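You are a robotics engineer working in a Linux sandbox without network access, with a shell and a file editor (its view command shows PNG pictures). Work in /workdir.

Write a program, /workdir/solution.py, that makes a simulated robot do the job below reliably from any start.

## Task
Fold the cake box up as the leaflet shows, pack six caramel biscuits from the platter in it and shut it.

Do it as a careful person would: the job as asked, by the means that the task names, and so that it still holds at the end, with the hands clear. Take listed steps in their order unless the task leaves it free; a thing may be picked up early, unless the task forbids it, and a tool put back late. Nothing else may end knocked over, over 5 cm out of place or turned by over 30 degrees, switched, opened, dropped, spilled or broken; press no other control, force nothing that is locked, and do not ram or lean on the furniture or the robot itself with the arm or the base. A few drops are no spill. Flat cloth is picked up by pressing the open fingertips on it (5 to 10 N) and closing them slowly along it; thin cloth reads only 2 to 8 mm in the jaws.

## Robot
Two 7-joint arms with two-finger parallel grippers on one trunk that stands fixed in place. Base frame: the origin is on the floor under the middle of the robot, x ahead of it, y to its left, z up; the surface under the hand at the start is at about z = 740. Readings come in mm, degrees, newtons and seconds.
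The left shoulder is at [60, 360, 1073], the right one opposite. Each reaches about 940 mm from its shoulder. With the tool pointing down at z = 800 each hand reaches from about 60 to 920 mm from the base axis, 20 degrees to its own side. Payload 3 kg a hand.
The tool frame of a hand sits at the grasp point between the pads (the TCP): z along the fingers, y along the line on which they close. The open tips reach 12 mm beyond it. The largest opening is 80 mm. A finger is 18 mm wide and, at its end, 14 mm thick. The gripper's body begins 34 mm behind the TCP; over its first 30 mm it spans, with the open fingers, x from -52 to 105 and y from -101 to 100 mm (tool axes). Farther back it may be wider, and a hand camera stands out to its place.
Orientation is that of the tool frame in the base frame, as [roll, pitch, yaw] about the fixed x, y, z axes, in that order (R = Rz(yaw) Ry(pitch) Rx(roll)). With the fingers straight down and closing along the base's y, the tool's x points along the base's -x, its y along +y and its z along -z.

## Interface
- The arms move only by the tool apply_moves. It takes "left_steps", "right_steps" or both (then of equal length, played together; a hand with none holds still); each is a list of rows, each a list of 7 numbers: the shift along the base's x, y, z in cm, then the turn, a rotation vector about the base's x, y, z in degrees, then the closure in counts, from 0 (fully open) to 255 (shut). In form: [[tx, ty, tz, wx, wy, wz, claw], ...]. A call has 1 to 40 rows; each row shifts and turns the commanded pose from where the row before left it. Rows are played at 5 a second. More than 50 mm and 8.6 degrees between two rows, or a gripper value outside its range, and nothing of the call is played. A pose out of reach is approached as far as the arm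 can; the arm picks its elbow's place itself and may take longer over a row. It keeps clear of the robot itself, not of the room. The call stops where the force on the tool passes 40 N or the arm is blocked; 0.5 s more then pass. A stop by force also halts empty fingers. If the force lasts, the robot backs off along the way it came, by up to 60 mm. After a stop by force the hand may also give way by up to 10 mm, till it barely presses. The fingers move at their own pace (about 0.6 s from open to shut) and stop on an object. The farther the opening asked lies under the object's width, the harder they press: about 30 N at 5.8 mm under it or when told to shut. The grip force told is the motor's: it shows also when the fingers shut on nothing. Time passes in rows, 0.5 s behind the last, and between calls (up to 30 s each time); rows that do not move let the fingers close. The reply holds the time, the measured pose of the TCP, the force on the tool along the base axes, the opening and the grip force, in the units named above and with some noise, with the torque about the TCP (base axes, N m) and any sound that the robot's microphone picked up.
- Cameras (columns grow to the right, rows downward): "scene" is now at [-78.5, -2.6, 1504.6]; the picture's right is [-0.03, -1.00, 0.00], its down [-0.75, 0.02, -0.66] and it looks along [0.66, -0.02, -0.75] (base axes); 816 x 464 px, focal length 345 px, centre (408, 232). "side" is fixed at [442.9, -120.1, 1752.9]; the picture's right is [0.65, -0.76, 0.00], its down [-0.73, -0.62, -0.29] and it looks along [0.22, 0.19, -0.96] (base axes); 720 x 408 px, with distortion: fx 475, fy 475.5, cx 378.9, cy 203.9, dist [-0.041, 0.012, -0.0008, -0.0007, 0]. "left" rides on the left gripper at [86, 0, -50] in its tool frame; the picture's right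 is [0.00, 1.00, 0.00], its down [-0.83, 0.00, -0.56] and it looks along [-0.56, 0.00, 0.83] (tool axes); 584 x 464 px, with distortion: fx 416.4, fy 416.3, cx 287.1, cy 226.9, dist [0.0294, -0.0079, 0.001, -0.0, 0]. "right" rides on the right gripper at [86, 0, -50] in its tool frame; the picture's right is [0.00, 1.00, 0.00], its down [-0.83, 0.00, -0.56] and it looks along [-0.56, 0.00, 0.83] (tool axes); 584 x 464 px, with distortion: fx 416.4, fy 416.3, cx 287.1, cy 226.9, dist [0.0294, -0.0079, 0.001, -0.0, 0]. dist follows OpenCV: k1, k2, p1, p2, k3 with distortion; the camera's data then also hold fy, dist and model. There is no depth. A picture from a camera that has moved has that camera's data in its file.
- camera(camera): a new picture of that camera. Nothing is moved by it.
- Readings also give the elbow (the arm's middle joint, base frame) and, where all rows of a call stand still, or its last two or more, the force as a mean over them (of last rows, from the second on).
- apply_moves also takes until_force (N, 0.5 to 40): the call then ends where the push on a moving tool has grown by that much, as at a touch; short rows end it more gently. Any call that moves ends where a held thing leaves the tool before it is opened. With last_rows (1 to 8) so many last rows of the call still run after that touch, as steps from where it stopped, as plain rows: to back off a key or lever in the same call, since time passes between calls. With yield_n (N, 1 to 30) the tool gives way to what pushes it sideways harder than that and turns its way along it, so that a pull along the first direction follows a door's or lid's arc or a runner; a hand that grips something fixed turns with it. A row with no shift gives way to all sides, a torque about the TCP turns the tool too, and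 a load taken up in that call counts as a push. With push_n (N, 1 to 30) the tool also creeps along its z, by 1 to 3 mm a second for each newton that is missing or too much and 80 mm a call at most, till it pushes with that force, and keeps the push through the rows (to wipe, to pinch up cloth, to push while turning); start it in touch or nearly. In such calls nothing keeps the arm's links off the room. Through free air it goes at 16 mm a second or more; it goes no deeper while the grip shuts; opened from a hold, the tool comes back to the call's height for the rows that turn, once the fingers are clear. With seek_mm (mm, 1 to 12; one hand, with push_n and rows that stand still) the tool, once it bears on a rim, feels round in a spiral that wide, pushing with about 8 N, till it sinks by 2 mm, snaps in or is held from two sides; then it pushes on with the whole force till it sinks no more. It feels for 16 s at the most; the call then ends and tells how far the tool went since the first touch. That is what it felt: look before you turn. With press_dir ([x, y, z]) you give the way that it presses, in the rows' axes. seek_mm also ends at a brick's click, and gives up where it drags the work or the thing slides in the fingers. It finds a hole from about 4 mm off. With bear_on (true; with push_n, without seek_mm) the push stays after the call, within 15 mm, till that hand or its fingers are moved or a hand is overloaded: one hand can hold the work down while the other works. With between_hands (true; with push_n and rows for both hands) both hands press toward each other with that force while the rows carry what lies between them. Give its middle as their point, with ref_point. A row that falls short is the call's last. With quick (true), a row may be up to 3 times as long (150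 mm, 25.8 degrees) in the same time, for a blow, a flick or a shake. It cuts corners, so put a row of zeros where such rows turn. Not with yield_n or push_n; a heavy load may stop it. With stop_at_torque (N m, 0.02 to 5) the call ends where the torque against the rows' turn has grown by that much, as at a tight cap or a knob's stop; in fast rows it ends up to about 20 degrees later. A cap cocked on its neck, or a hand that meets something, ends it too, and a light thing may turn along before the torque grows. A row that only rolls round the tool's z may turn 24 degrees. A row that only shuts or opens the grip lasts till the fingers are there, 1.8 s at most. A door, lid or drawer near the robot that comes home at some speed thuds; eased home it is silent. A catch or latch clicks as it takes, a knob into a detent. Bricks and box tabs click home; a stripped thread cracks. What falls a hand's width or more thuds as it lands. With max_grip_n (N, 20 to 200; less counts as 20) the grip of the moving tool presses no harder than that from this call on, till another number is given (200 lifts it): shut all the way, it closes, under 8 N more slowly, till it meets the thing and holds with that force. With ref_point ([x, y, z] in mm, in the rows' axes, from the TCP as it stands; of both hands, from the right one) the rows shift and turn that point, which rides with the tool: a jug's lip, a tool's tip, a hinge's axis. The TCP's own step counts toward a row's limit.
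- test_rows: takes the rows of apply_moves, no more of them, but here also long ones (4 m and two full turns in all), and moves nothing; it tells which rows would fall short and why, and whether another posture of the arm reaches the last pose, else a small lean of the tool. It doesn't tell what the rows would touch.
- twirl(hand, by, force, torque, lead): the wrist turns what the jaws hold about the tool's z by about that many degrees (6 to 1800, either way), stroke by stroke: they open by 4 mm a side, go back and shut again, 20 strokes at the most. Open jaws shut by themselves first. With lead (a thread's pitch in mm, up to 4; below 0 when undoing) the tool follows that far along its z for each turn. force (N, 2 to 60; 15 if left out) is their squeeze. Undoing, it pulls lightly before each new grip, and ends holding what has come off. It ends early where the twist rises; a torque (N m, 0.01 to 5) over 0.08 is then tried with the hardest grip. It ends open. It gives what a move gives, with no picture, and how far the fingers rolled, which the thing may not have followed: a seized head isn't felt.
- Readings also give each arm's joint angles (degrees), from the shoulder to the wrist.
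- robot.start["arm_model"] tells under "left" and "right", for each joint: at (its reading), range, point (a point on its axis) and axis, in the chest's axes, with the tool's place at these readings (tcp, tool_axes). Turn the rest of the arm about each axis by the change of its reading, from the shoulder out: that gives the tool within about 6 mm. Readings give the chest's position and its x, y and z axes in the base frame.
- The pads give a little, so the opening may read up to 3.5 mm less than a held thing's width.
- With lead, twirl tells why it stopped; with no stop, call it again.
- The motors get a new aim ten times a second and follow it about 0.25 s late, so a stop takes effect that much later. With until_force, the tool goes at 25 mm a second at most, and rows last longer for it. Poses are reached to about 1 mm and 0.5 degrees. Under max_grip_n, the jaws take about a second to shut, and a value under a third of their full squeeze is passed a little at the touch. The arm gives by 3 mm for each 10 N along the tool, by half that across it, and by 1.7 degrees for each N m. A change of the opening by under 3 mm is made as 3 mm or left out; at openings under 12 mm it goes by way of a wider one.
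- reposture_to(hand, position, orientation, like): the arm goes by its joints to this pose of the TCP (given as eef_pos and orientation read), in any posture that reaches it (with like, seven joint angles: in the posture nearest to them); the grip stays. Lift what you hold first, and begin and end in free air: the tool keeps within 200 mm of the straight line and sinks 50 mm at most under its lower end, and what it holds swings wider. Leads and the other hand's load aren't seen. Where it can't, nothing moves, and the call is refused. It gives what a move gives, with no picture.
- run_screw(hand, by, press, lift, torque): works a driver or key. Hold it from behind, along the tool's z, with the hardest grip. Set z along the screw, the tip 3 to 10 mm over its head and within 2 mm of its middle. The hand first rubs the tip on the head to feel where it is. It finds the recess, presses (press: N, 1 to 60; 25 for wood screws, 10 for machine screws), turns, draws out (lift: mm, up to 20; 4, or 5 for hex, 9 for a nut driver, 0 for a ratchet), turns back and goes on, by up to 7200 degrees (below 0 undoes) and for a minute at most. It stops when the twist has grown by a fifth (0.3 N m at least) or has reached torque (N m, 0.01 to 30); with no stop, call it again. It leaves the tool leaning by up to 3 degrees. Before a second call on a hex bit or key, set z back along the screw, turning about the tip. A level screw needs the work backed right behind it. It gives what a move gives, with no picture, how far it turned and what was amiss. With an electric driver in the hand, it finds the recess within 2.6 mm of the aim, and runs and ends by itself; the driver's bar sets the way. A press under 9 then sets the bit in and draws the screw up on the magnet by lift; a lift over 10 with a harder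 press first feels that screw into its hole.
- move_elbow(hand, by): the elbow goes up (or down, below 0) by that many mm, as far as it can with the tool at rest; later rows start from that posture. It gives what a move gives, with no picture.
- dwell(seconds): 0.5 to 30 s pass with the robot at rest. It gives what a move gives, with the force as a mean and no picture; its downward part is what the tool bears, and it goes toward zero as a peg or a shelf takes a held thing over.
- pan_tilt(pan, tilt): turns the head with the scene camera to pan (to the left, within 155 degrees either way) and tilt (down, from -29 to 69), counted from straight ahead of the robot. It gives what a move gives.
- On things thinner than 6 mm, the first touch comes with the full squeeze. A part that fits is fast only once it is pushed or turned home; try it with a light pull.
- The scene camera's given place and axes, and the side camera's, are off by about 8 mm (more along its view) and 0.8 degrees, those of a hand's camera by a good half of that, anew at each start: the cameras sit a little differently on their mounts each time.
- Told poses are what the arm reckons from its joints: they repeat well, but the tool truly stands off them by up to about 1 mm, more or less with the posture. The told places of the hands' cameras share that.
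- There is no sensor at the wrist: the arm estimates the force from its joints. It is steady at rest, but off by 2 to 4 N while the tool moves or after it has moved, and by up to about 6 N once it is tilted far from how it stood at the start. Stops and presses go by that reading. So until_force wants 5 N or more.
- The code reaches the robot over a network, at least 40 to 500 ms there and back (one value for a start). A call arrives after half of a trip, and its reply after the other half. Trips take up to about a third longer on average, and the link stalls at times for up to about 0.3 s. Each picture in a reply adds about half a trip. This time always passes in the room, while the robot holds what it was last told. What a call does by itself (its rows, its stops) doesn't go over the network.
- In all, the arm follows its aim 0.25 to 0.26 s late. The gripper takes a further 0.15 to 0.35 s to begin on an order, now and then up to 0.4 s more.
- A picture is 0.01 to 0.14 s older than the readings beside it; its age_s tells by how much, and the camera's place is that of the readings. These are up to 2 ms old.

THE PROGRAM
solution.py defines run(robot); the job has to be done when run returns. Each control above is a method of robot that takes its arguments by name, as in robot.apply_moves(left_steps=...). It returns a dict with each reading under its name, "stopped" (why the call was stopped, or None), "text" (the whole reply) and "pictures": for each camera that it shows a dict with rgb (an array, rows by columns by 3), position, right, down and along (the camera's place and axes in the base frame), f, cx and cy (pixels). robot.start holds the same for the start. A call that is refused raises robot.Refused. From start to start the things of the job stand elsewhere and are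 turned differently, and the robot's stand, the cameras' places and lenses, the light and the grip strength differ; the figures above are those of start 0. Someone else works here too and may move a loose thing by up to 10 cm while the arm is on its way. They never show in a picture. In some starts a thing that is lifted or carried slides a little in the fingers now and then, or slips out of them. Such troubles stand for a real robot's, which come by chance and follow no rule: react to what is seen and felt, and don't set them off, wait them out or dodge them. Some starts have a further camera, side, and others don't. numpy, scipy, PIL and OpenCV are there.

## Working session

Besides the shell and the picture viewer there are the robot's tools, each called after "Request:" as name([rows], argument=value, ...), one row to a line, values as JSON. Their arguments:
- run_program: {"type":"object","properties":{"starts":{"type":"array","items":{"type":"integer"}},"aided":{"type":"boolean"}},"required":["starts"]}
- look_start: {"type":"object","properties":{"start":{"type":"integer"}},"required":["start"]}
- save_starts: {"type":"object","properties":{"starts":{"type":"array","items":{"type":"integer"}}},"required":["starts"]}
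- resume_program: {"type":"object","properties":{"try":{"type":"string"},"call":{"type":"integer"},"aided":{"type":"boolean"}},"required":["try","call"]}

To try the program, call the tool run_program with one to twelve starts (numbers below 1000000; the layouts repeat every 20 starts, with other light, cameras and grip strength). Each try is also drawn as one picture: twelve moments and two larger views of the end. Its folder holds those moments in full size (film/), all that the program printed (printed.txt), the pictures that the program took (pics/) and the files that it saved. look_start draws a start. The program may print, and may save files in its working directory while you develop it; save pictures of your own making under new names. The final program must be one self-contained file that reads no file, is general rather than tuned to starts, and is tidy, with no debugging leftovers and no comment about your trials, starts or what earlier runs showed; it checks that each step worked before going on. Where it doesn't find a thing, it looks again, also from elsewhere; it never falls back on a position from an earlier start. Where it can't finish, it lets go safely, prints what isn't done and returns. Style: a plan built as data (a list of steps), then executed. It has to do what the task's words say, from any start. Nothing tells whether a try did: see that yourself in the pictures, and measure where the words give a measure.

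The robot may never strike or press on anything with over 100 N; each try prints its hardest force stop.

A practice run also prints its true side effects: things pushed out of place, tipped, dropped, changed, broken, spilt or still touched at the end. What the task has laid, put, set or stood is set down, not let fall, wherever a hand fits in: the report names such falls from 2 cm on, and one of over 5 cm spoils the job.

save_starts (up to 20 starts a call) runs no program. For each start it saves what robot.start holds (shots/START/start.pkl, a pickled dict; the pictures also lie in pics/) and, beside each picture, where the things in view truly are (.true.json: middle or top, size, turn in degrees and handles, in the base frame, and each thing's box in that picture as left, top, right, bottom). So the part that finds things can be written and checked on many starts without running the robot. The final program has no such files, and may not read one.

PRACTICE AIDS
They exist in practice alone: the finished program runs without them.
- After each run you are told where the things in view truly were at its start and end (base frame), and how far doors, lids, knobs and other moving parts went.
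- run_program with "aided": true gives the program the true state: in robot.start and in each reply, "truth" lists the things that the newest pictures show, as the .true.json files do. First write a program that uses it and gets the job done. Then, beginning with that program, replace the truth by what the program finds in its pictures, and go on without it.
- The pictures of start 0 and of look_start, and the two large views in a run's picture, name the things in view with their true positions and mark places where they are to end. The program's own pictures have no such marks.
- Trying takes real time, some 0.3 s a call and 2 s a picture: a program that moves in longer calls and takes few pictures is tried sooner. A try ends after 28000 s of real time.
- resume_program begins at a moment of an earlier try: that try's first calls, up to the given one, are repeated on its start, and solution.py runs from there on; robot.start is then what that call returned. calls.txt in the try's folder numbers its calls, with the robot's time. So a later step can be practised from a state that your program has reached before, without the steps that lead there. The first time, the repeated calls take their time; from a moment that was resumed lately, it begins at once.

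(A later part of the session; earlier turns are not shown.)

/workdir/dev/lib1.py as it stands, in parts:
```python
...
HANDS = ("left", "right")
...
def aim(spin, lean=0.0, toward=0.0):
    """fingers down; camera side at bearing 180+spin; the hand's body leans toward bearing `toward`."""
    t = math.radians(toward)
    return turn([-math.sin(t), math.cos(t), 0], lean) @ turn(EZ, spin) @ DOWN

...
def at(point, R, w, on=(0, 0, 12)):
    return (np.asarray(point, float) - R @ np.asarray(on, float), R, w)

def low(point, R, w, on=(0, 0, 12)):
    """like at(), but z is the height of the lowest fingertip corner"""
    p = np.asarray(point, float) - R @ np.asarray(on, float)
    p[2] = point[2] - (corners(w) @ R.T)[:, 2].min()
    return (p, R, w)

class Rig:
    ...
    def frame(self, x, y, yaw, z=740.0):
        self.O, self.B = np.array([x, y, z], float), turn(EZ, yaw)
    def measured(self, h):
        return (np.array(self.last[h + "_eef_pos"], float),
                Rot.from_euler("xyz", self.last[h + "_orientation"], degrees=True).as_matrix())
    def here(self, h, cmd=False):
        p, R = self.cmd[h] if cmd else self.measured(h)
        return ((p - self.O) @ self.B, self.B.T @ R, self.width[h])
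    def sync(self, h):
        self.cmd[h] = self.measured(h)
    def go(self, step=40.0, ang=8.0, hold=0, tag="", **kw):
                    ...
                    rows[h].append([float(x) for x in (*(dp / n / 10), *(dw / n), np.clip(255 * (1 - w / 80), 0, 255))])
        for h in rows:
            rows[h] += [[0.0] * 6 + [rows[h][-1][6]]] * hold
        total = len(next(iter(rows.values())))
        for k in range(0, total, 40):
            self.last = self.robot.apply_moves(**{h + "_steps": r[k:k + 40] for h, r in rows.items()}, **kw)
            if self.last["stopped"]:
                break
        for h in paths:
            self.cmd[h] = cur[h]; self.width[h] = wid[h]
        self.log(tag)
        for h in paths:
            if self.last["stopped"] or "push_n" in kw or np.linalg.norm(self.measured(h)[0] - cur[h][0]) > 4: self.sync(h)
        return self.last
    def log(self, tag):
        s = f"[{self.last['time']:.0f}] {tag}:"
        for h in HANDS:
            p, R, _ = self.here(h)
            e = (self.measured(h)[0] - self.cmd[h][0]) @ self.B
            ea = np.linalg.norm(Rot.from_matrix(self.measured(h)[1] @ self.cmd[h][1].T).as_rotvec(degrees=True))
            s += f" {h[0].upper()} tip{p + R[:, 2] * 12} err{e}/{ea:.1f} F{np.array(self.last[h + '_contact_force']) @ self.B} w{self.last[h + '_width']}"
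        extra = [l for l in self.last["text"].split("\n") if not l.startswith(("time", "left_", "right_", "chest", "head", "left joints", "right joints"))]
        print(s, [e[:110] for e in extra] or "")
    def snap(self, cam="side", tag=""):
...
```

```bash
cd /workdir; python3 - <<'E'
s=open('dev/lib1.py').read()
s=s.replace('''        for h in paths:
            self.cmd[h] = cur[h]; self.width[h] = wid[h]''','''        self.moved = list(paths)
        for h in paths:
            self.cmd[h] = cur[h]; self.width[h] = wid[h]''').replace('''        for h in HANDS:
            p, R, _ = self.here(h)''','''        for h in self.moved:
            p, R, _ = self.here(h)''')
open('dev/lib1.py','w').write(s)
E
cat dev/lib1.py > solution.py; cat >> solution.py <<'E'

def run(robot):
    a = Rig(robot)
    a.frame(527, 110, -3.4)
    RL = aim(-90, 20, 90)
    a.go(left=low([-45, 45, 60], RL, 60), right=low([160, -50, 150], aim(90), 80), tag="over")
    a.go(left=low([-45, 45, 8], RL, 60), tag="over")
    a.go(left=low([-45, 45, -4], RL, 60), step=2, until_force=6, tag="touch L")
    a.go(left=a.here("left"), hold=4, push_n=28, bear_on=True, tag="bear")
    RR = aim(90, 3, 0)
    on = (0, 40, 12) if RR[0, 1] > 0 else (0, -40, 12)
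    Y = -50
    a.sync("right")
    a.go(right=low([143, Y, 8], RR, 80, on), tag="near")
    a.sync("right")
    a.go(right=low([143, Y, -4], RR, 80, on), step=1, until_force=5, tag="touch R")
    a.go(right=low([130, Y, 0.1], RR, 80, on), step=1, until_force=5, tag="touch edge")
    p, R, w = a.here("right"); x0 = (p + R @ on)[0]
    push = 3
    a.go(right=low([x0 - push, Y, 0.1], RR, 80, on), step=1, hold=1, tag="push")
    r = 48.1 - push
    def arc(a0, a1):
        return [low([x0 - 48.1 + r * math.cos(t), Y, 0.1 + r * math.sin(t)], RR, 80, on) for t in np.radians(np.arange(a0 + 5, a1 + 1, 5))]
    for a0, a1 in ((0, 15), (15, 30), (30, 45)):
        a.go(right=arc(a0, a1), tag=f"a {a1}")
        a.snap("right")
    a.go(right=low([139, Y, 33], RR, 80, on), step=10, hold=2, tag=f"back")
    a.snap("right")
    a.go(right=low([143, Y, 1], RR, 80, on), step=10, tag=f"down")
    a.go(right=low([135, Y, 1], RR, 80, on), step=2, tag=f"in")
    a.go(right=low([125, Y, 12], RR, 80, on), step=2, tag=f"in")
    a.snap("right")
    for x in (110, 100, 91, 80, 70, 60):
        a.go(right=low([x, Y, 26], RR, 80, on), step=6, hold=3, tag=f"x {x}")
        a.snap("right")
        a.go(right=low([135, Y, 20], RR, 80, on), step=10, hold=3, tag=f"back")
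        a.snap("right")
    robot.dwell(seconds=20); a.snap("right")
E
```

```text
(no output)
```

Request:
run_program(starts=[0], aided=true)

```text
start 0: the program ran to its end; ended at 84 s after 46 calls; force stops 0; side effects: cake box is still touched; picture: runs/006_start0/film.png
truly, at the start (base frame, mm): cake box middle [527.0, 110.0, 741.0], turned -3.0 degrees; caramel biscuit middle [764.0, -233.0, 758.0], turned 82.0 degrees; cake box inside top [527.0, 112.0, 743.0], turned -3.0 degrees; caramel biscuit middle [775.0, -158.0, 758.0], turned 122.0 degrees; caramel biscuit middle [687.0, -223.0, 758.0], turned 162.0 degrees; caramel biscuit middle [698.0, -147.0, 758.0], turned -158.0 degrees; caramel biscuit middle [610.0, -212.0, 758.0], turned -118.0 degrees; caramel biscuit middle [621.0, -136.0, 758.0], turned -78.0 degrees; cake box right back ear middle [648.0, 222.0, 741.0], turned to 0.0 degrees (shut 90.0, open 0.0); cake box right side middle [641.0, 103.0, 741.0], turned to 0.0 degrees (shut 90.0, open 0.0); cake box right lid wing middle [645.0, 340.0, 741.0], turned to 0.0 degrees (shut 90.0, open 0.0); cake box back wall middle [534.0, 229.0, 741.0], turned to -0.0 degrees (shut 90.0, open 0.0); cake box lid middle [541.0, 343.0, 741.0], turned to 0.0 degrees (shut 90.0, open 0.0); cake box inner wall middle [516.0, -64.0, 741.0], turned to 0.0 degrees (shut 90.0, open 0.0); cake box leaflet middle [947.0, 155.0, 873.0], turned -84.0 degrees; cake box wall top middle [518.0, -37.0, 741.0], turned to -0.0 degrees (shut 90.0, open 0.0)
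truly, at the end (base frame, mm): cake box middle [526.0, 107.0, 741.0], turned -5.0 degrees; caramel biscuit middle [764.0, -234.0, 758.0], turned 82.0 degrees; cake box inside top [526.0, 109.0, 743.0], turned -5.0 degrees; caramel biscuit middle [775.0, -158.0, 758.0], turned 122.0 degrees; caramel biscuit middle [687.0, -223.0, 758.0], turned 162.0 degrees; caramel biscuit middle [698.0, -147.0, 758.0], turned -158.0 degrees; caramel biscuit middle [610.0, -212.0, 758.0], turned -118.0 degrees; caramel biscuit middle [620.0, -137.0, 758.0], turned -78.0 degrees; cake box right side middle [639.0, 98.0, 746.0], turned to 9.5 degrees (shut 90.0, open 0.0); cake box right front ear middle [629.0, -23.0, 746.0], turned to -0.0 degrees (shut 90.0, open 0.0); cake box back wall middle [535.0, 226.0, 742.0], turned to 0.2 degrees (shut 90.0, open 0.0); cake box left side middle [412.0, 116.0, 742.0], turned to 0.2 degrees (shut 90.0, open 0.0); cake box left back ear middle [422.0, 235.0, 742.0], turned to 0.2 degrees (shut 90.0, open 0.0); cake box front wall middle [516.0, -12.0, 742.0], turned to 0.1 degrees (shut 90.0, open 0.0); cake box wall top middle [513.0, -40.0, 742.0], turned to -0.1 degrees (shut 90.0, open 0.0); cake box inner wall middle [511.0, -67.0, 742.0], turned to -0.1 degrees (shut 90.0, open 0.0)
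truly, parts that move: cake box right back ear turns from 90 (shut) to 0 (open) degrees: 0 at the start, 0 to 0.1 on the way, 0.1 at the end; cake box right side turns from 90 (shut) to 0 (open) degrees: 0 at the start, 0 to 14.6 on the way, 9.5 at the end; cake box right lid wing turns from 90 (shut) to 0 (open) degrees: 0 at the start, 0 to 0 on the way, 0 at the end; cake box back wall turns from 90 (shut) to 0 (open) degrees: -0 at the start, -0 to 0.2 on the way, 0.2 at the end; cake box lid turns from 90 (shut) to 0 (open) degrees: 0 at the start, 0 to 0 on the way, 0 at the end; cake box inner wall turns from 90 (shut) to 0 (open) degrees: 0 at the start, -0.1 to 0 on the way, -0.1 at the end; cake box wall top turns from 90 (shut) to 0 (open) degrees: -0 at the start, -0.1 to -0 on the way, -0.1 at the end; cake box left side turns from 90 (shut) to 0 (open) degrees: -0 at the start, -0 to 0.2 on the way, 0.2 at the end
rr[ 1.4 -0.6 -1. ]/0.5 F[ 0.6  0.1 -0.3] w79.9 
     right |  [([527.0, 109.0, 741.0], -4.0, 0)]
[21] a 45: R tip[ 83.1 -50.1  33.8] err[ 0.7 -0.2 -1. ]/0.5 F[-0.2 -0.3 -0.4] w79.9 
     right |  [([527.0, 109.0, 741.0], -4.0, 0)]
[22] back: R tip[ 99.6 -50.6  34.6] err[ 0.6 -0.6 -1.2]/0.5 F[0.4 0.6 1.2] w79.9 
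     right |  [([527.0, 109.0, 741.0], -4.0, 0)]
[24] down: R tip[104.5 -50.1   3.2] err[ 1.5 -0.2 -0.6]/0.5 F[1.3 0.3 2.4] w79.9 
[25] in: R tip[ 97.9 -50.4   3.2] err[ 2.8 -0.5 -0.6]/0.6 F[ 6.6  1.1 -0.2] w79.9 
[28] in: R tip[ 93.7 -54.   15. ] err[ 8.5 -4.1  0.2]/0.7 F[16.  -3.  -1.4] w80.2 
     right | right side 15 [([525.0, 107.0, 741.0], -5.0, 0)]
[30] x 110: R tip[ 63.1 -46.3  27.8] err[-6.8  3.7 -1. ]/0.9 F[ 1.6 -0.1  0.3] w79.9 
     right | right side 10 [([524.0, 107.0, 741.0], -5.0, 0)]
[32] back: R tip[ 95.  -50.   23.4] err[-0.  -0.   0.6]/0.3 F[ 0.2 -0.4  0.1] w79.9 
     right | right side 10 [([524.0, 107.0, 741.0], -5.0, 0)]
[35] x 100: R tip[ 59.9 -49.7  29.2] err[-0.1  0.3  0.4]/0.3 F[ 0.2 -0.1 -0.5] w79.9 
     right | right side 10 [([524.0, 107.0, 741.0], -5.0, 0)]
[37] back: R tip[ 94.7 -50.   23.4] err[-0.3 -0.   0.6]/0.3 F[-0.   0.3 -0.4] w79.9 
     right | right side 10 [([525.0, 107.0, 741.0], -5.0, 0)]
[40] x 91: R tip[ 51.  -50.7  29.4] err[-0.1 -0.7  0.6]/0.3 F[ 0.7 -0.8 -0.6] w79.9 
     right | right side 10 [([525.0, 107.0, 741.0], -5.0, 0)]
[42] back: R tip[ 94.8 -50.4  24. ] err[-0.2 -0.4  1.2]/0.3 F[-0.8 -1.5 -0.4] w79.9 
     right | right side 10 [([525.0, 107.0, 741.0], -5.0, 0)]
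[46] x 80: R tip[ 39.9 -51.1  29.4] err[-0.2 -1.2  0.6]/0.3 F[ 1.3 -0.5 -0.1] w79.9 
     right | right side 10 [([525.0, 107.0, 741.0], -5.0, 0)]
[48] back: R tip[ 94.9 -50.1  23.8] err[-0.1 -0.1  1. ]/0.3 F[-0.2  0.6  0.4] w79.9 
     right | right side 10 [([525.0, 107.0, 741.0], -5.0, 0)]
[52] x 70: R tip[ 30.4 -50.   28.8] err[ 0.3 -0.  -0. ]/0.3 F[ 0.7  0.4 -1. ] w79.9 
     right | right side 10 [([525.0, 107.0, 741.0], -5.0, 0)]
[56] back: R tip[ 94.6 -49.3  22.5] err[-0.5  0.7 -0.3]/0.3 F[-0.5  0.4 -0.6] w79.9 
     right | right side 10 [([525.0, 107.0, 741.0], -5.0, 0)]
[60] x 60: R tip[ 19.4 -49.8  29.4] err[-0.7  0.2  0.6]/0.3 F[ 1.  -0.9 -0.1] w79.9 
     right | right side 10 [([525.0, 107.0, 741.0], -5.0, 0)]
[63] back: R tip[ 94.3 -50.4  22.9] err[-0.7 -0.5  0.1]/0.3 F[ 0.6  0.7 -1.2] w79.9 
     right | right side 10 [([525.0, 107.0, 741.0], -5.0, 0)]
     right | right side 10 [([526.0, 107.0, 741.0], -5.0, 0)]
```

```bash
cd /workdir; head -24 $(ls -d runs/* | tail -1)/printed.txt | cut -c1-160
```

```text
[4] over: L tip[-44.9  45.5  62.8] err[ 0.2  0.5 -0.3]/0.3 F[-0.3  0.3  1.4] w59.1 R tip[158.8 -50.4 150.1] err[-1.2 -0.4  0.1]/0.2 F[0.4 0.8 0.5] w79.9 
[5] over: L tip[-44.4  45.5  10.9] err[ 0.7  0.6 -0.2]/0.4 F[0.1 1.4 1. ] w59.1 
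[6] touch L: L tip[-44.5  45.7   6.3] err[0.6 0.7 7.2]/0.3 F[0.8 2.4 1.3] w59.1 ['stopped in row 5 (left hand): the force on the tool changed by as much as was 
[8] bear: L tip[-44.2  45.5   5.8] err[ 0.2 -0.3 -0.5]/0.4 F[-4.3 10.9 25.1] w58.7 
[9] near: R tip[104.3 -49.4  11.5] err[1.2 0.6 0.7]/0.1 F[ 1.1  0.7 -0.4] w79.9 
[12] touch R: R tip[102.3 -49.7   3.3] err[-0.8  0.3  4.5]/0.2 F[ 0.9  1.6 -0.2] w79.9 ['stopped in row 11 (right hand): the force on the tool changed by as muc
[14] touch edge: R tip[ 98.7 -50.3   3.3] err[ 8.6 -0.3  0.4]/0.2 F[ 2.1  1.3 -1. ] w79.9 ['stopped in row 8 (right hand): the force on the tool changed by as m
[16] push: R tip[ 98.7 -50.4   2.9] err[ 3.  -0.5 -0. ]/0.4 F[ 4.9 -0.6  0.3] w79.9 
[18] a 15: R tip[ 94.7 -49.9  13.7] err[ 0.6  0.1 -0.9]/0.5 F[0.7 0.1 0.2] w79.9 
     right |  [([527.0, 109.0, 741.0], -4.0, 0)]
[19] a 30: R tip[ 91.  -50.5  24.5] err[ 1.4 -0.6 -1. ]/0.5 F[ 0.6  0.1 -0.3] w79.9 
     right |  [([527.0, 109.0, 741.0], -4.0, 0)]
[21] a 45: R tip[ 83.1 -50.1  33.8] err[ 0.7 -0.2 -1. ]/0.5 F[-0.2 -0.3 -0.4] w79.9 
     right |  [([527.0, 109.0, 741.0], -4.0, 0)]
[22] back: R tip[ 99.6 -50.6  34.6] err[ 0.6 -0.6 -1.2]/0.5 F[0.4 0.6 1.2] w79.9 
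     right |  [([527.0, 109.0, 741.0], -4.0, 0)]
[24] down: R tip[104.5 -50.1   3.2] err[ 1.5 -0.2 -0.6]/0.5 F[1.3 0.3 2.4] w79.9 
[25] in: R tip[ 97.9 -50.4   3.2] err[ 2.8 -0.5 -0.6]/0.6 F[ 6.6  1.1 -0.2] w79.9 
[28] in: R tip[ 93.7 -54.   15. ] err[ 8.5 -4.1  0.2]/0.7 F[16.  -3.  -1.4] w80.2 
     right | right side 15 [([525.0, 107.0, 741.0], -5.0, 0)]
[30] x 110: R tip[ 63.1 -46.3  27.8] err[-6.8  3.7 -1. ]/0.9 F[ 1.6 -0.1  0.3] w79.9 
     right | right side 10 [([524.0, 107.0, 741.0], -5.0, 0)]
[32] back: R tip[ 95.  -50.   23.4] err[-0.  -0.   0.6]/0.3 F[ 0.2 -0.4  0.1] w79.9 
     right | right side 10 [([524.0, 107.0, 741.0], -5.0, 0)]
```

```bash
cd /workdir; python3 - <<'E'
s=open('dev/lib1.py').read()
s=s.replace('''or np.linalg.norm(self.measured(h)[0] - cur[h][0]) > 4: self.sync(h)''','''or (np.linalg.norm(self.measured(h)[0] - cur[h][0]) > 2.5 and np.linalg.norm(self.last[h + "_contact_force"]) < 3.5): self.sync(h)''')
s=s.replace('print(s, [e[:110] for e in extra] or "")','print(s, [e[:28] if "as much as was" in e else e[:130] for e in extra] or "")')
open('dev/lib1.py','w').write(s)
E
cat dev/lib1.py > solution.py; cat >> solution.py <<'E'

def run(robot):
    a = Rig(robot)
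    a.frame(527, 110, -3.4)
    RL = aim(0, 15, 180)
    a.go(left=low([-40, 0, 60], RL, 80), right=low([160, 0, 150], aim(90), 0), tag="over")
    a.go(left=low([-40, 0, 8], RL, 80), right=low([160, 0, 100], aim(180), 0), tag="over")
    a.go(left=low([-40, 0, -4], RL, 80), step=2, until_force=6, tag="touch L")
    a.go(left=a.here("left"), hold=4, push_n=28, bear_on=True, tag="bear")
    RR = aim(180, 1, 180)
    on = (-9, 0, 12)
    Y = -20
    a.go(right=low([143, Y, 8], RR, 0, on), tag="near")
    a.go(right=low([143, Y, -4], RR, 0, on), step=1, until_force=5, tag="touch R")
    a.go(right=low([130, Y, 0.1], RR, 0, on), step=1, until_force=5, tag="touch edge")
    p, R, w = a.here("right"); x0 = (p + R @ on)[0]
    push = 7
    a.go(right=low([x0 - push, Y, 0.1], RR, 0, on), step=2, hold=2, tag="push")
    r = 48.1 - push
    def arc(a0, a1):
        return [low([x0 - 48.1 + 48.1 * math.cos(t) - push * math.cos(t + .3), Y, 0.1 + 48.1 * math.sin(t)], RR, 0, on) for t in np.radians(np.arange(a0 + 5, a1 + 1, 5))]
    for a0, a1 in ((0, 10), (10, 20), (20, 30)):
        a.go(right=arc(a0, a1), hold=2, tag=f"a {a1}")
        a.snap("right")
    a.go(right=low([142, Y, 24], RR, 0, on), step=10, hold=2, tag=f"back")
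    a.snap("right")
    a.go(right=low([143, Y, 1], RR, 0, on), step=10, tag=f"down")
    for ang, z in ((45, 8), (60, 16), (75, 24), (90, 26), (105, 26), (120, 26), (140, 26)):
        t = math.radians(ang)
        x = 89.4 + 1.5 / math.sin(t) + (z - 1.5) / math.tan(t)
        if ang == 45: 
            a.go(right=low([130, Y, 1], RR, 0, on), step=2, hold=2, tag="in")
            a.snap("right")
        a.go(right=low([x, Y, z], RR, 0, on), step=4, hold=3, tag=f"x {x:.0f} z {z}")
        a.snap("scene")
        a.go(right=low([x + 40, Y, z], RR, 0, on), step=10, hold=3, tag=f"back")
        a.snap("scene")
    robot.dwell(seconds=20); a.snap("scene")
E
```

```text
(no output)
```

Request:
run_program(starts=[0], aided=true)

```text
start 0: the program ran to its end; ended at 91 s after 49 calls; force stops 0; side effects: cake box is still touched; picture: runs/007_start0/film.png
truly, at the start (base frame, mm): cake box middle [527.0, 110.0, 741.0], turned -3.0 degrees; caramel biscuit middle [764.0, -233.0, 758.0], turned 82.0 degrees; cake box inside top [527.0, 112.0, 743.0], turned -3.0 degrees; caramel biscuit middle [775.0, -158.0, 758.0], turned 122.0 degrees; caramel biscuit middle [687.0, -223.0, 758.0], turned 162.0 degrees; caramel biscuit middle [698.0, -147.0, 758.0], turned -158.0 degrees; caramel biscuit middle [610.0, -212.0, 758.0], turned -118.0 degrees; caramel biscuit middle [621.0, -136.0, 758.0], turned -78.0 degrees; cake box right back ear middle [648.0, 222.0, 741.0], turned to 0.0 degrees (shut 90.0, open 0.0); cake box right side middle [641.0, 103.0, 741.0], turned to 0.0 degrees (shut 90.0, open 0.0); cake box right lid wing middle [645.0, 340.0, 741.0], turned to 0.0 degrees (shut 90.0, open 0.0); cake box back wall middle [534.0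, 229.0, 741.0], turned to -0.0 degrees (shut 90.0, open 0.0); cake box lid middle [541.0, 343.0, 741.0], turned to 0.0 degrees (shut 90.0, open 0.0); cake box inner wall middle [516.0, -64.0, 741.0], turned to 0.0 degrees (shut 90.0, open 0.0); cake box leaflet middle [947.0, 155.0, 873.0], turned -84.0 degrees; cake box wall top middle [518.0, -37.0, 741.0], turned to -0.0 degrees (shut 90.0, open 0.0)
truly, at the end (base frame, mm): cake box middle [528.0, 108.0, 741.0], turned -4.0 degrees; caramel biscuit middle [764.0, -233.0, 758.0], turned 82.0 degrees; cake box inside top [528.0, 110.0, 743.0], turned -4.0 degrees; caramel biscuit middle [775.0, -158.0, 758.0], turned 122.0 degrees; caramel biscuit middle [687.0, -223.0, 758.0], turned 162.0 degrees; caramel biscuit middle [698.0, -147.0, 758.0], turned -158.0 degrees; caramel biscuit middle [610.0, -212.0, 758.0], turned -118.0 degrees; caramel biscuit middle [621.0, -136.0, 758.0], turned -78.0 degrees; cake box right side middle [642.0, 99.0, 742.0], turned to 0.0 degrees (shut 90.0, open 0.0); cake box left side middle [414.0, 117.0, 742.0], turned to 0.2 degrees (shut 90.0, open 0.0); cake box right front ear middle [633.0, -21.0, 742.0], turned to 0.3 degrees (shut 90.0, open 0.0); cake box front wall middle [519.0, -11.0, 742.0], turned to 0.0 degrees (shut 90.0, open 0.0); cake box back wall middle [537.0, 227.0, 741.0], turned to 0.1 degrees (shut 90.0, open 0.0); cake box left back ear middle [424.0, 235.0, 742.0], turned to 0.2 degrees (shut 90.0, open 0.0); cake box right back ear middle [651.0, 217.0, 742.0], turned to 0.3 degrees (shut 90.0, open 0.0); cake box left front ear middle [405.0, -4.0, 742.0], turned to 0.0 degrees (shut 90.0, open 0.0)
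truly, parts that move: cake box right back ear turns from 90 (shut) to 0 (open) degrees: 0 at the start, 0 to 0.3 on the way, 0.3 at the end; cake box right side turns from 90 (shut) to 0 (open) degrees: 0 at the start, 0 to 3.9 on the way, 0 at the end; cake box right lid wing turns from 90 (shut) to 0 (open) degrees: 0 at the start, 0 to 0 on the way, 0 at the end; cake box back wall turns from 90 (shut) to 0 (open) degrees: -0 at the start, -0 to 0.1 on the way, 0.1 at the end; cake box lid turns from 90 (shut) to 0 (open) degrees: 0 at the start, 0 to 0 on the way, 0 at the end; cake box inner wall turns from 90 (shut) to 0 (open) degrees: 0 at the start, 0 to 0 on the way, 0 at the end; cake box wall top turns from 90 (shut) to 0 (open) degrees: -0 at the start, -0 to -0 on the way, -0 at the end; cake box left side turns from 90 (shut) to 0 (open) degrees: -0 at the start, -0 to 0.2 on the way, 0.2 at the end
de 0 [([528.0, 109.0, 741.0], -4.0, 0)]
[21] a 30: R tip[137.5 -20.3  24.2] err[ 0.3 -0.4 -0.1]/0.3 F[ 0.4  0.  -1.2] w0.0 
     right | right side 0 [([528.0, 109.0, 741.0], -4.0, 0)]
[23] back: R tip[151.2 -20.3  24.2] err[ 0.2 -0.4  0. ]/0.3 F[ 0.5 -0.1 -0.8] w0.0 
     right | right side 0 [([528.0, 109.0, 741.0], -4.0, 0)]
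[24] down: R tip[152.5 -20.2   1.2] err[ 0.5 -0.3  0. ]/0.3 F[-0.5 -0.2  0.4] w0.0 
[27] in: R tip[147.2 -22.    3.6] err[ 8.  -2.   2.4]/1.1 F[17.7  1.8 -0.4] w0.0 
     right | right side 4 [([527.0, 109.0, 741.0], -4.0, 0)]
[30] x 98 z 8: R tip[107.2 -19.7   8.1] err[ 0.2  0.2 -0.1]/0.3 F[ 1.1 -0.   0.6] w0.0 
     scene |  [([527.0, 108.0, 741.0], -5.0, 0)]
[33] back: R tip[148.  -19.4   8.5] err[1.  0.5 0.3]/0.3 F[ 0.5 -0.4 -0.1] w0.0 
     scene |  [([527.0, 108.0, 741.0], -5.0, 0)]
[36] x 100 z 16: R tip[110.1 -20.4  15.5] err[ 1.6 -0.4 -0.7]/0.3 F[ 1.2 -0.5 -0.3] w0.0 
     scene |  [([527.0, 108.0, 741.0], -5.0, 0)]
[39] back: R tip[149.9 -20.5  15.4] err[ 1.4 -0.6 -0.8]/0.3 F[-0.8 -0.7  0.3] w0.0 
     scene |  [([527.0, 108.0, 741.0], -5.0, 0)]
[42] x 97 z 24: R tip[106.9 -19.9  23.3] err[ 0.9 -0.  -0.9]/0.3 F[ 0.1 -1.5  0. ] w0.0 
     scene |  [([527.0, 108.0, 741.0], -5.0, 0)]
[44] back: R tip[146.9 -20.5  23.7] err[ 0.9 -0.5 -0.5]/0.3 F[ 1.  -0.4  1. ] w0.0 
     scene |  [([527.0, 108.0, 741.0], -5.0, 0)]
[48] x 91 z 26: R tip[101.1 -20.6  25.9] err[ 1.2 -0.7 -0.3]/0.3 F[-0.   0.7 -0.5] w0.0 
     scene |  [([527.0, 108.0, 741.0], -5.0, 0)]
[50] back: R tip[141.1 -20.5  26.4] err[ 1.2 -0.6  0.2]/0.3 F[-0.9 -0.7  0.1] w0.0 
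     scene |  [([527.0, 108.0, 741.0], -5.0, 0)]
[54] x 84 z 26: R tip[ 94.4 -21.3  26.3] err[ 1.  -1.4  0.1]/0.3 F[ 0.7 -0.4  0.5] w0.0 
     scene |  [([527.0, 108.0, 741.0], -5.0, 0)]
[57] back: R tip[133.9 -21.1  25.7] err[ 0.5 -1.2 -0.5]/0.3 F[-0.5  0.1  0.9] w0.0 
     scene |  [([527.0, 108.0, 741.0], -5.0, 0)]
[60] x 77 z 26: R tip[ 88.2 -21.4  25.4] err[ 2.1 -1.4 -0.8]/0.3 F[ 0.8 -0.2 -0.7] w0.0 
     scene |  [([528.0, 108.0, 741.0], -4.0, 0)]
[63] back: R tip[125.4 -20.   26.3] err[-0.6  0.1  0.1]/0.2 F[ 0.7  1.2 -1.7] w0.0 
     scene |  [([528.0, 108.0, 741.0], -4.0, 0)]
[67] x 63 z 26: R tip[ 71.5 -20.3  26.9] err[-0.1 -0.2  0.7]/0.2 F[ 0.3  0.2 -1.5] w0.0 
     scene |  [([528.0, 108.0, 741.0], -4.0, 0)]
[70] back: R tip[111.1 -20.9  26.9] err[-0.5 -0.9  0.7]/0.2 F[-0.1  1.1  0.4] w0.0 
     scene |  [([528.0, 108.0, 741.0], -4.0, 0)]
     scene |  [([528.0, 108.0, 741.0], -4.0, 0)]
```

```bash
cd /workdir; head -24 $(ls -d runs/* | tail -1)/printed.txt | cut -c1-160
```

```text
[3] over: L tip[-39.9  -0.1  62.1] err[ 0.1 -0.  -0.2]/0.3 F[1.9 0.7 1.8] w79.9 R tip[159.2   0.2 149.6] err[-0.7  0.2 -0.4]/0.3 F[-0.3  0.2  0.1] w0.0 
[6] over: L tip[-39.9   0.2  10.5] err[0.1 0.3 0.2]/0.3 F[2.7 1.7 0.9] w79.9 R tip[159.2  -0.   99.6] err[-0.8  0.  -0.4]/0.4 F[0.7 0.  0.8] w0.0 
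[7] touch L: L tip[-40.3  -0.1   5.6] err[-0.3 -0.1  7.3]/0.3 F[2.3 1.3 0.9] w79.9 ['stopped in row 4 (left hand)']
[9] bear: L tip[-39.2  -0.6   4.9] err[ 1.1 -0.5 -0.7]/0.1 F[-7.5  3.4 26.4] w79.9 
[10] near: R tip[151.8 -20.3   8.1] err[-0.2 -0.2 -0.1]/0.2 F[-0.   0.5 -0.4] w0.0 
[13] touch R: R tip[151.8 -20.7   0.3] err[-0.2 -0.6  4.1]/0.2 F[-0.2  1.  -0.1] w0.0 ['stopped in row 12 (right han']
[15] touch edge: R tip[148.4 -20.2   0.3] err[ 9.4 -0.1  0. ]/0.2 F[1.6 0.5 0. ] w0.0 ['stopped in row 6 (right hand']
[17] push: R tip[147.8 -21.2   1.5] err[ 6.3 -1.2  1.2]/0.7 F[14.8  1.8 -1.4] w0.0 
[18] a 10: R tip[141.6 -19.7   8.4] err[ 0.1  0.2 -0.2]/0.3 F[-0.1 -0.7 -0.7] w0.0 
     right | right side 0 [([527.0, 109.0, 741.0], -4.0, 0)]
[20] a 20: R tip[140.8 -19.9  16.7] err[ 0.9 -0.  -0. ]/0.3 F[ 0.4 -0.7 -1.8] w0.0 
     right | right side 0 [([528.0, 109.0, 741.0], -4.0, 0)]
[21] a 30: R tip[137.5 -20.3  24.2] err[ 0.3 -0.4 -0.1]/0.3 F[ 0.4  0.  -1.2] w0.0 
     right | right side 0 [([528.0, 109.0, 741.0], -4.0, 0)]
[23] back: R tip[151.2 -20.3  24.2] err[ 0.2 -0.4  0. ]/0.3 F[ 0.5 -0.1 -0.8] w0.0 
     right | right side 0 [([528.0, 109.0, 741.0], -4.0, 0)]
[24] down: R tip[152.5 -20.2   1.2] err[ 0.5 -0.3  0. ]/0.3 F[-0.5 -0.2  0.4] w0.0 
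[27] in: R tip[147.2 -22.    3.6] err[ 8.  -2.   2.4]/1.1 F[17.7  1.8 -0.4] w0.0 
     right | right side 4 [([527.0, 109.0, 741.0], -4.0, 0)]
[30] x 98 z 8: R tip[107.2 -19.7   8.1] err[ 0.2  0.2 -0.1]/0.3 F[ 1.1 -0.   0.6] w0.0 
     scene |  [([527.0, 108.0, 741.0], -5.0, 0)]
[33] back: R tip[148.  -19.4   8.5] err[1.  0.5 0.3]/0.3 F[ 0.5 -0.4 -0.1] w0.0 
     scene |  [([527.0, 108.0, 741.0], -5.0, 0)]
[36] x 100 z 16: R tip[110.1 -20.4  15.5] err[ 1.6 -0.4 -0.7]/0.3 F[ 1.2 -0.5 -0.3] w0.0 
```

```bash
cd /workdir; cat dev/lib1.py > solution.py; cat >> solution.py <<'E'

def run(robot):
    a = Rig(robot)
    a.frame(527, 110, -3.4)
    H, L, Y = 89.4, 48.1, 0
    def pose(phi, xi, under, sink):
        t = math.radians(phi)
        ex, ez = H + L * math.cos(t), 1.5 + L * math.sin(t)
        d = math.hypot(ex - xi, ez - 3); w = d - 14.5
        psi = math.degrees(math.atan2(ez - 3, ex - xi) - math.atan2(1.2, d))
        R = aim(90, psi, 180)
        s = 1 if R[0, 1] > 0 else -1
        p, R, _ = at([xi, Y, 3 - sink], R, w, (0, -s * (w / 2 + 14.5), 12))
        return p, R, w - under
    a.go(left=([-50, 330, 250], aim(0), 80), right=low([100, 0, 150], aim(90), 76), tag="over")
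    p, R, w = pose(0, 50, -5, 0)
    a.go(right=(p + [0, 0, 8], R, w), tag="near")
    a.go(right=(p - [0, 0, 8], R, w), step=2, until_force=6, tag="touch")
    a.go(right=(p - [0, 0, 7], R, w), step=2, hold=2, tag="press")
    a.snap("right")
    a.go(right=pose(0, 50, 5, 7), hold=3, tag="squeeze")
    a.snap("right")
    for a0, a1 in ((0, 15), (15, 30), (30, 45), (45, 55)):
        a.go(right=[pose(f, 50, 5, 7) for f in range(a0 + 5, a1 + 1, 5)], hold=2, tag=f"phi {a1}")
        a.snap("right")
    p, R, w = pose(55, 50, -15, 0)
    a.go(right=(p + [7, 0, 5], R, 80), hold=2, tag="open")
    a.snap("right")
    a.go(right=low([106, Y, 20], aim(90), 80), tag="upright")
    a.go(right=low([106, Y, 8], aim(90), 80), tag="upright")
    a.go(right=[low([106, Y, 8], aim(90), 50), low([95, Y, 8], aim(90), 20), low([H, Y, 8], aim(90), 0)], step=3, hold=3, tag="pinch")
    a.snap("right")
    def held(phi, w):
        t = math.radians(phi)
        return at([H + 12 * math.cos(t), Y, 1.5 + 12 * math.sin(t)], aim(90, phi - 90, 180), w)
    a.go(right=held(90, 60), hold=3, tag="open"); a.snap("right")
    for phi in (100, 110, 120):
        a.go(right=held(90, 0), hold=3, tag="pinch"); a.snap("right")
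        a.go(right=[held(f, 0) for f in range(95, phi + 1, 5)], hold=3, tag=f"bend {phi}"); a.snap("right")
        a.go(right=(held(90, 60)[0] + [0, 0, 6], aim(90), 60), hold=3, tag="open"); a.snap("right")
    robot.dwell(seconds=20); a.snap("right")
E
```

```text
(no output)
```

Request:
run_program(starts=[0], aided=true)

```text
start 0: the program ran to its end; ended at 64 s after 43 calls; force stops 0; side effects: none; picture: runs/008_start0/film.png
truly, at the start (base frame, mm): cake box middle [527.0, 110.0, 741.0], turned -3.0 degrees; caramel biscuit middle [764.0, -233.0, 758.0], turned 82.0 degrees; cake box inside top [527.0, 112.0, 743.0], turned -3.0 degrees; caramel biscuit middle [775.0, -158.0, 758.0], turned 122.0 degrees; caramel biscuit middle [687.0, -223.0, 758.0], turned 162.0 degrees; caramel biscuit middle [698.0, -147.0, 758.0], turned -158.0 degrees; caramel biscuit middle [610.0, -212.0, 758.0], turned -118.0 degrees; caramel biscuit middle [621.0, -136.0, 758.0], turned -78.0 degrees; cake box right back ear middle [648.0, 222.0, 741.0], turned to 0.0 degrees (shut 90.0, open 0.0); cake box right side middle [641.0, 103.0, 741.0], turned to 0.0 degrees (shut 90.0, open 0.0); cake box right lid wing middle [645.0, 340.0, 741.0], turned to 0.0 degrees (shut 90.0, open 0.0); cake box back wall middle [534.0, 229.0, 741.0], turned to -0.0 degrees (shut 90.0, open 0.0); cake box lid middle [541.0, 343.0, 741.0], turned to 0.0 degrees (shut 90.0, open 0.0); cake box inner wall middle [516.0, -64.0, 741.0], turned to 0.0 degrees (shut 90.0, open 0.0); cake box leaflet middle [947.0, 155.0, 873.0], turned -84.0 degrees; cake box wall top middle [518.0, -37.0, 741.0], turned to -0.0 degrees (shut 90.0, open 0.0)
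truly, at the end (base frame, mm): cake box middle [520.0, 111.0, 741.0], turned -4.0 degrees; caramel biscuit middle [764.0, -233.0, 758.0], turned 82.0 degrees; cake box inside top [520.0, 113.0, 743.0], turned -4.0 degrees; caramel biscuit middle [775.0, -158.0, 758.0], turned 122.0 degrees; caramel biscuit middle [687.0, -223.0, 758.0], turned 162.0 degrees; caramel biscuit middle [698.0, -147.0, 758.0], turned -158.0 degrees; caramel biscuit middle [610.0, -212.0, 758.0], turned -118.0 degrees; caramel biscuit middle [621.0, -136.0, 758.0], turned -78.0 degrees; cake box right side middle [634.0, 103.0, 742.0], turned to 0.4 degrees (shut 90.0, open 0.0); cake box right back ear middle [642.0, 222.0, 742.0], turned to 0.2 degrees (shut 90.0, open 0.0); cake box right front ear middle [626.0, -17.0, 742.0], turned to 0.0 degrees (shut 90.0, open 0.0); cake box back wall middle [528.0, 230.0, 741.0], turned to -0.0 degrees (shut 90.0, open 0.0); cake box front wall middle [512.0, -8.0, 742.0], turned to 0.1 degrees (shut 90.0, open 0.0); cake box wall top middle [510.0, -36.0, 742.0], turned to 0.0 degrees (shut 90.0, open 0.0); cake box inner wall middle [509.0, -63.0, 742.0], turned to 0.0 degrees (shut 90.0, open 0.0); cake box left side middle [406.0, 118.0, 742.0], turned to 0.0 degrees (shut 90.0, open 0.0)
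truly, parts that move: cake box right back ear turns from 90 (shut) to 0 (open) degrees: 0 at the start, 0 to 0.2 on the way, 0.2 at the end; cake box right side turns from 90 (shut) to 0 (open) degrees: 0 at the start, 0 to 0.4 on the way, 0.4 at the end; cake box right lid wing turns from 90 (shut) to 0 (open) degrees: 0 at the start, 0 to 0 on the way, 0 at the end; cake box back wall turns from 90 (shut) to 0 (open) degrees: -0 at the start, -0 to -0 on the way, -0 at the end; cake box lid turns from 90 (shut) to 0 (open) degrees: 0 at the start, 0 to 0 on the way, 0 at the end; cake box inner wall turns from 90 (shut) to 0 (open) degrees: 0 at the start, 0 to 0 on the way, 0 at the end; cake box wall top turns from 90 (shut) to 0 (open) degrees: -0 at the start, -0 to -0 on the way, 0 at the end; cake box right front ear turns from 90 (shut) to 0 (open) degrees: -0 at the start, -0 to -0 on the way, 0 at the end
9 
     right |  [([527.0, 110.0, 741.0], -3.0, 0)]
[10] squeeze: R tip[102.1   0.7   1.8] err[1.1 0.7 7.4]/0.1 F[-2.6 -3.1 13.4] w67.7 
     right |  [([524.0, 111.0, 741.0], -4.0, 0)]
[12] phi 15: R tip[101.3   0.5   7.3] err[1.2 0.4 5.6]/0.7 F[3.2 2.  6.7] w67.3 
     right |  [([524.0, 111.0, 741.0], -4.0, 0)]
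[14] phi 30: R tip[98.9  1.  13.7] err[1.3 0.9 5.2]/0.7 F[2.  0.8 7.8] w63.7 
     right |  [([524.0, 111.0, 741.0], -4.0, 0)]
[15] phi 45: R tip[95.2  0.6 19.4] err[1.6 0.6 4.9]/0.4 F[0.5 0.8 7.3] w60.1 
     right |  [([524.0, 111.0, 741.0], -3.0, 0)]
[17] phi 55: R tip[91.2  0.5 22.4] err[1.1 0.5 4.6]/0.4 F[2.5 0.2 7.4] w56.1 
     right |  [([524.0, 111.0, 741.0], -3.0, 0)]
[18] open: R tip[97.8 -0.2 30.3] err[ 0.7 -0.2  0.5]/0.4 F[ 0.5 -0.6 -1.5] w79.9 
     right |  [([520.0, 111.0, 741.0], -4.0, 0)]
[20] upright: R tip[105.6   0.4  20.5] err[-0.3  0.4  0.5]/0.5 F[ 0.2 -1.1  0.3] w79.9 
[21] upright: R tip[106.2   0.    8.3] err[ 0.2 -0.   0.3]/0.2 F[-0.2 -1.   0. ] w79.9 
[24] pinch: R tip[89.8 -0.1  7.8] err[ 0.5 -0.1 -0.2]/0.1 F[ 0.5 -1.2  0. ] w0.0 
     right |  [([520.0, 111.0, 741.0], -4.0, 0)]
[25] open: R tip[89.9  0.1 13.3] err[ 0.6  0.1 -0.2]/0.1 F[-0.2 -1.  -0.6] w60.1 
     right |  [([520.0, 111.0, 741.0], -4.0, 0)]
[27] pinch: R tip[90.1  0.1 13.3] err[ 0.7  0.1 -0.2]/0.1 F[-0.1 -0.9 -0.7] w0.0 
     right |  [([520.0, 111.0, 741.0], -4.0, 0)]
[29] bend 100: R tip[87.4  0.3 13.7] err[0.1 0.3 0.4]/0.4 F[ 0.4 -0.6 -0.2] w0.0 
     right |  [([520.0, 111.0, 741.0], -4.0, 0)]
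[31] open: R tip[89.7  0.1 19.3] err[ 0.4  0.1 -0.2]/0.2 F[ 0.5  0.7 -0.4] w60.4 
     right |  [([520.0, 111.0, 741.0], -4.0, 0)]
[33] pinch: R tip[89.6 -0.1 13.1] err[ 0.3 -0.1 -0.4]/0.3 F[ 0.4  0.4 -1.1] w0.0 
     right |  [([520.0, 111.0, 741.0], -4.0, 0)]
[35] bend 110: R tip[85.6  0.1 12.6] err[ 0.3  0.1 -0.2]/0.2 F[-0.   0.5 -0.9] w0.0 
     right |  [([520.0, 111.0, 741.0], -4.0, 0)]
[37] open: R tip[89.1  0.4 19.6] err[-0.3  0.4  0.1]/0.2 F[-1.  -0.4 -0.7] w59.7 
     right |  [([520.0, 111.0, 741.0], -4.0, 0)]
[38] pinch: R tip[89.4  0.1 13.3] err[ 0.1  0.1 -0.2]/0.2 F[-1.4  0.3  0. ] w0.0 
     right |  [([520.0, 111.0, 741.0], -4.0, 0)]
[41] bend 120: R tip[83.4 -0.1 11.4] err[ 0.  -0.1 -0.5]/0.2 F[ 0.9 -1.6 -0.5] w0.0 
     right |  [([520.0, 111.0, 741.0], -4.0, 0)]
[43] open: R tip[89.8 -0.6 19.4] err[ 0.4 -0.6 -0.1]/0.3 F[-1.8 -0.7 -0.6] w60.4 
     right |  [([520.0, 111.0, 741.0], -4.0, 0)]
     right |  [([520.0, 111.0, 741.0], -4.0, 0)]
```

```bash
cd /workdir; head -20 $(ls -d runs/* | tail -1)/printed.txt | cut -c1-160; cat > dev/sheet.py <<'E'
import sys, pickle, glob, numpy as np, cv2
run=sorted(glob.glob('/workdir/runs/*'))[-1] if len(sys.argv)<2 or sys.argv[1]=='-' else sorted(glob.glob('/workdir/runs/'+sys.argv[1]+'*'))[0]
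s=pickle.load(open(run+'/shots.pkl','rb'))
sel=eval(sys.argv[2]) if len(sys.argv)>2 else range(len(s))
cols=int(sys.argv[3]) if len(sys.argv)>3 else 4
W=int(sys.argv[4]) if len(sys.argv)>4 else 400; H=int(W*464/584)
ims=[]
for k in sel:
    tag,cam,pic=s[k][:3]
    im=pic['rgb']
    if cam in('left','right') and pic['down'][2]>0: im=im[::-1,::-1]
    if cam=='scene': im=im[130:362,230:522]
    im=cv2.resize(np.ascontiguousarray(im),(W,H),interpolation=cv2.INTER_AREA if im.shape[1]>W else cv2.INTER_CUBIC)
    cv2.putText(im,f'{k} {cam} {tag}',(4,H-8),0,0.55,(255,255,0),2); ims.append(im)
while len(ims)%cols: ims.append(np.zeros_like(ims[0]))
cv2.imwrite('/workdir/v/sheet.png',np.vstack([np.hstack(ims[i:i+cols]) for i in range(0,len(ims),cols)])[...,::-1])
E
python3 dev/sheet.py - "range(12)"
```

```text
[3] over: L tip[-50.1 330.2 238.4] err[-0.2  0.2  0.4]/0.3 F[ 1.3 -0.4  1.6] w79.9 R tip[100.   -0.8 149.8] err[ 0.  -0.8 -0.2]/0.1 F[ 0.  -0.5 -0.1] w75.9 
[4] near: R tip[101.   -0.1  10.4] err[ 0.  -0.1  1. ]/0.2 F[ 0.6 -0.5  0.7] w75.9 
[6] touch: R tip[101.1   0.    1.8] err[0.1 0.  8.4]/0.1 F[-0.   0.4  1. ] w75.9 ['stopped in row 7 (right hand']
[8] press: R tip[101.4   0.2   1.6] err[0.4 0.1 7.2]/0.1 F[-4.8 -4.4 13.9] w75.9 
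     right |  [([527.0, 110.0, 741.0], -3.0, 0)]
[10] squeeze: R tip[102.1   0.7   1.8] err[1.1 0.7 7.4]/0.1 F[-2.6 -3.1 13.4] w67.7 
     right |  [([524.0, 111.0, 741.0], -4.0, 0)]
[12] phi 15: R tip[101.3   0.5   7.3] err[1.2 0.4 5.6]/0.7 F[3.2 2.  6.7] w67.3 
     right |  [([524.0, 111.0, 741.0], -4.0, 0)]
[14] phi 30: R tip[98.9  1.  13.7] err[1.3 0.9 5.2]/0.7 F[2.  0.8 7.8] w63.7 
     right |  [([524.0, 111.0, 741.0], -4.0, 0)]
[15] phi 45: R tip[95.2  0.6 19.4] err[1.6 0.6 4.9]/0.4 F[0.5 0.8 7.3] w60.1 
     right |  [([524.0, 111.0, 741.0], -3.0, 0)]
[17] phi 55: R tip[91.2  0.5 22.4] err[1.1 0.5 4.6]/0.4 F[2.5 0.2 7.4] w56.1 
     right |  [([524.0, 111.0, 741.0], -3.0, 0)]
[18] open: R tip[97.8 -0.2 30.3] err[ 0.7 -0.2  0.5]/0.4 F[ 0.5 -0.6 -1.5] w79.9 
     right |  [([520.0, 111.0, 741.0], -4.0, 0)]
[20] upright: R tip[105.6   0.4  20.5] err[-0.3  0.4  0.5]/0.5 F[ 0.2 -1.1  0.3] w79.9 
[21] upright: R tip[106.2   0.    8.3] err[ 0.2 -0.   0.3]/0.2 F[-0.2 -1.   0. ] w79.9 
[24] pinch: R tip[89.8 -0.1  7.8] err[ 0.5 -0.1 -0.2]/0.1 F[ 0.5 -1.2  0. ] w0.0 
```

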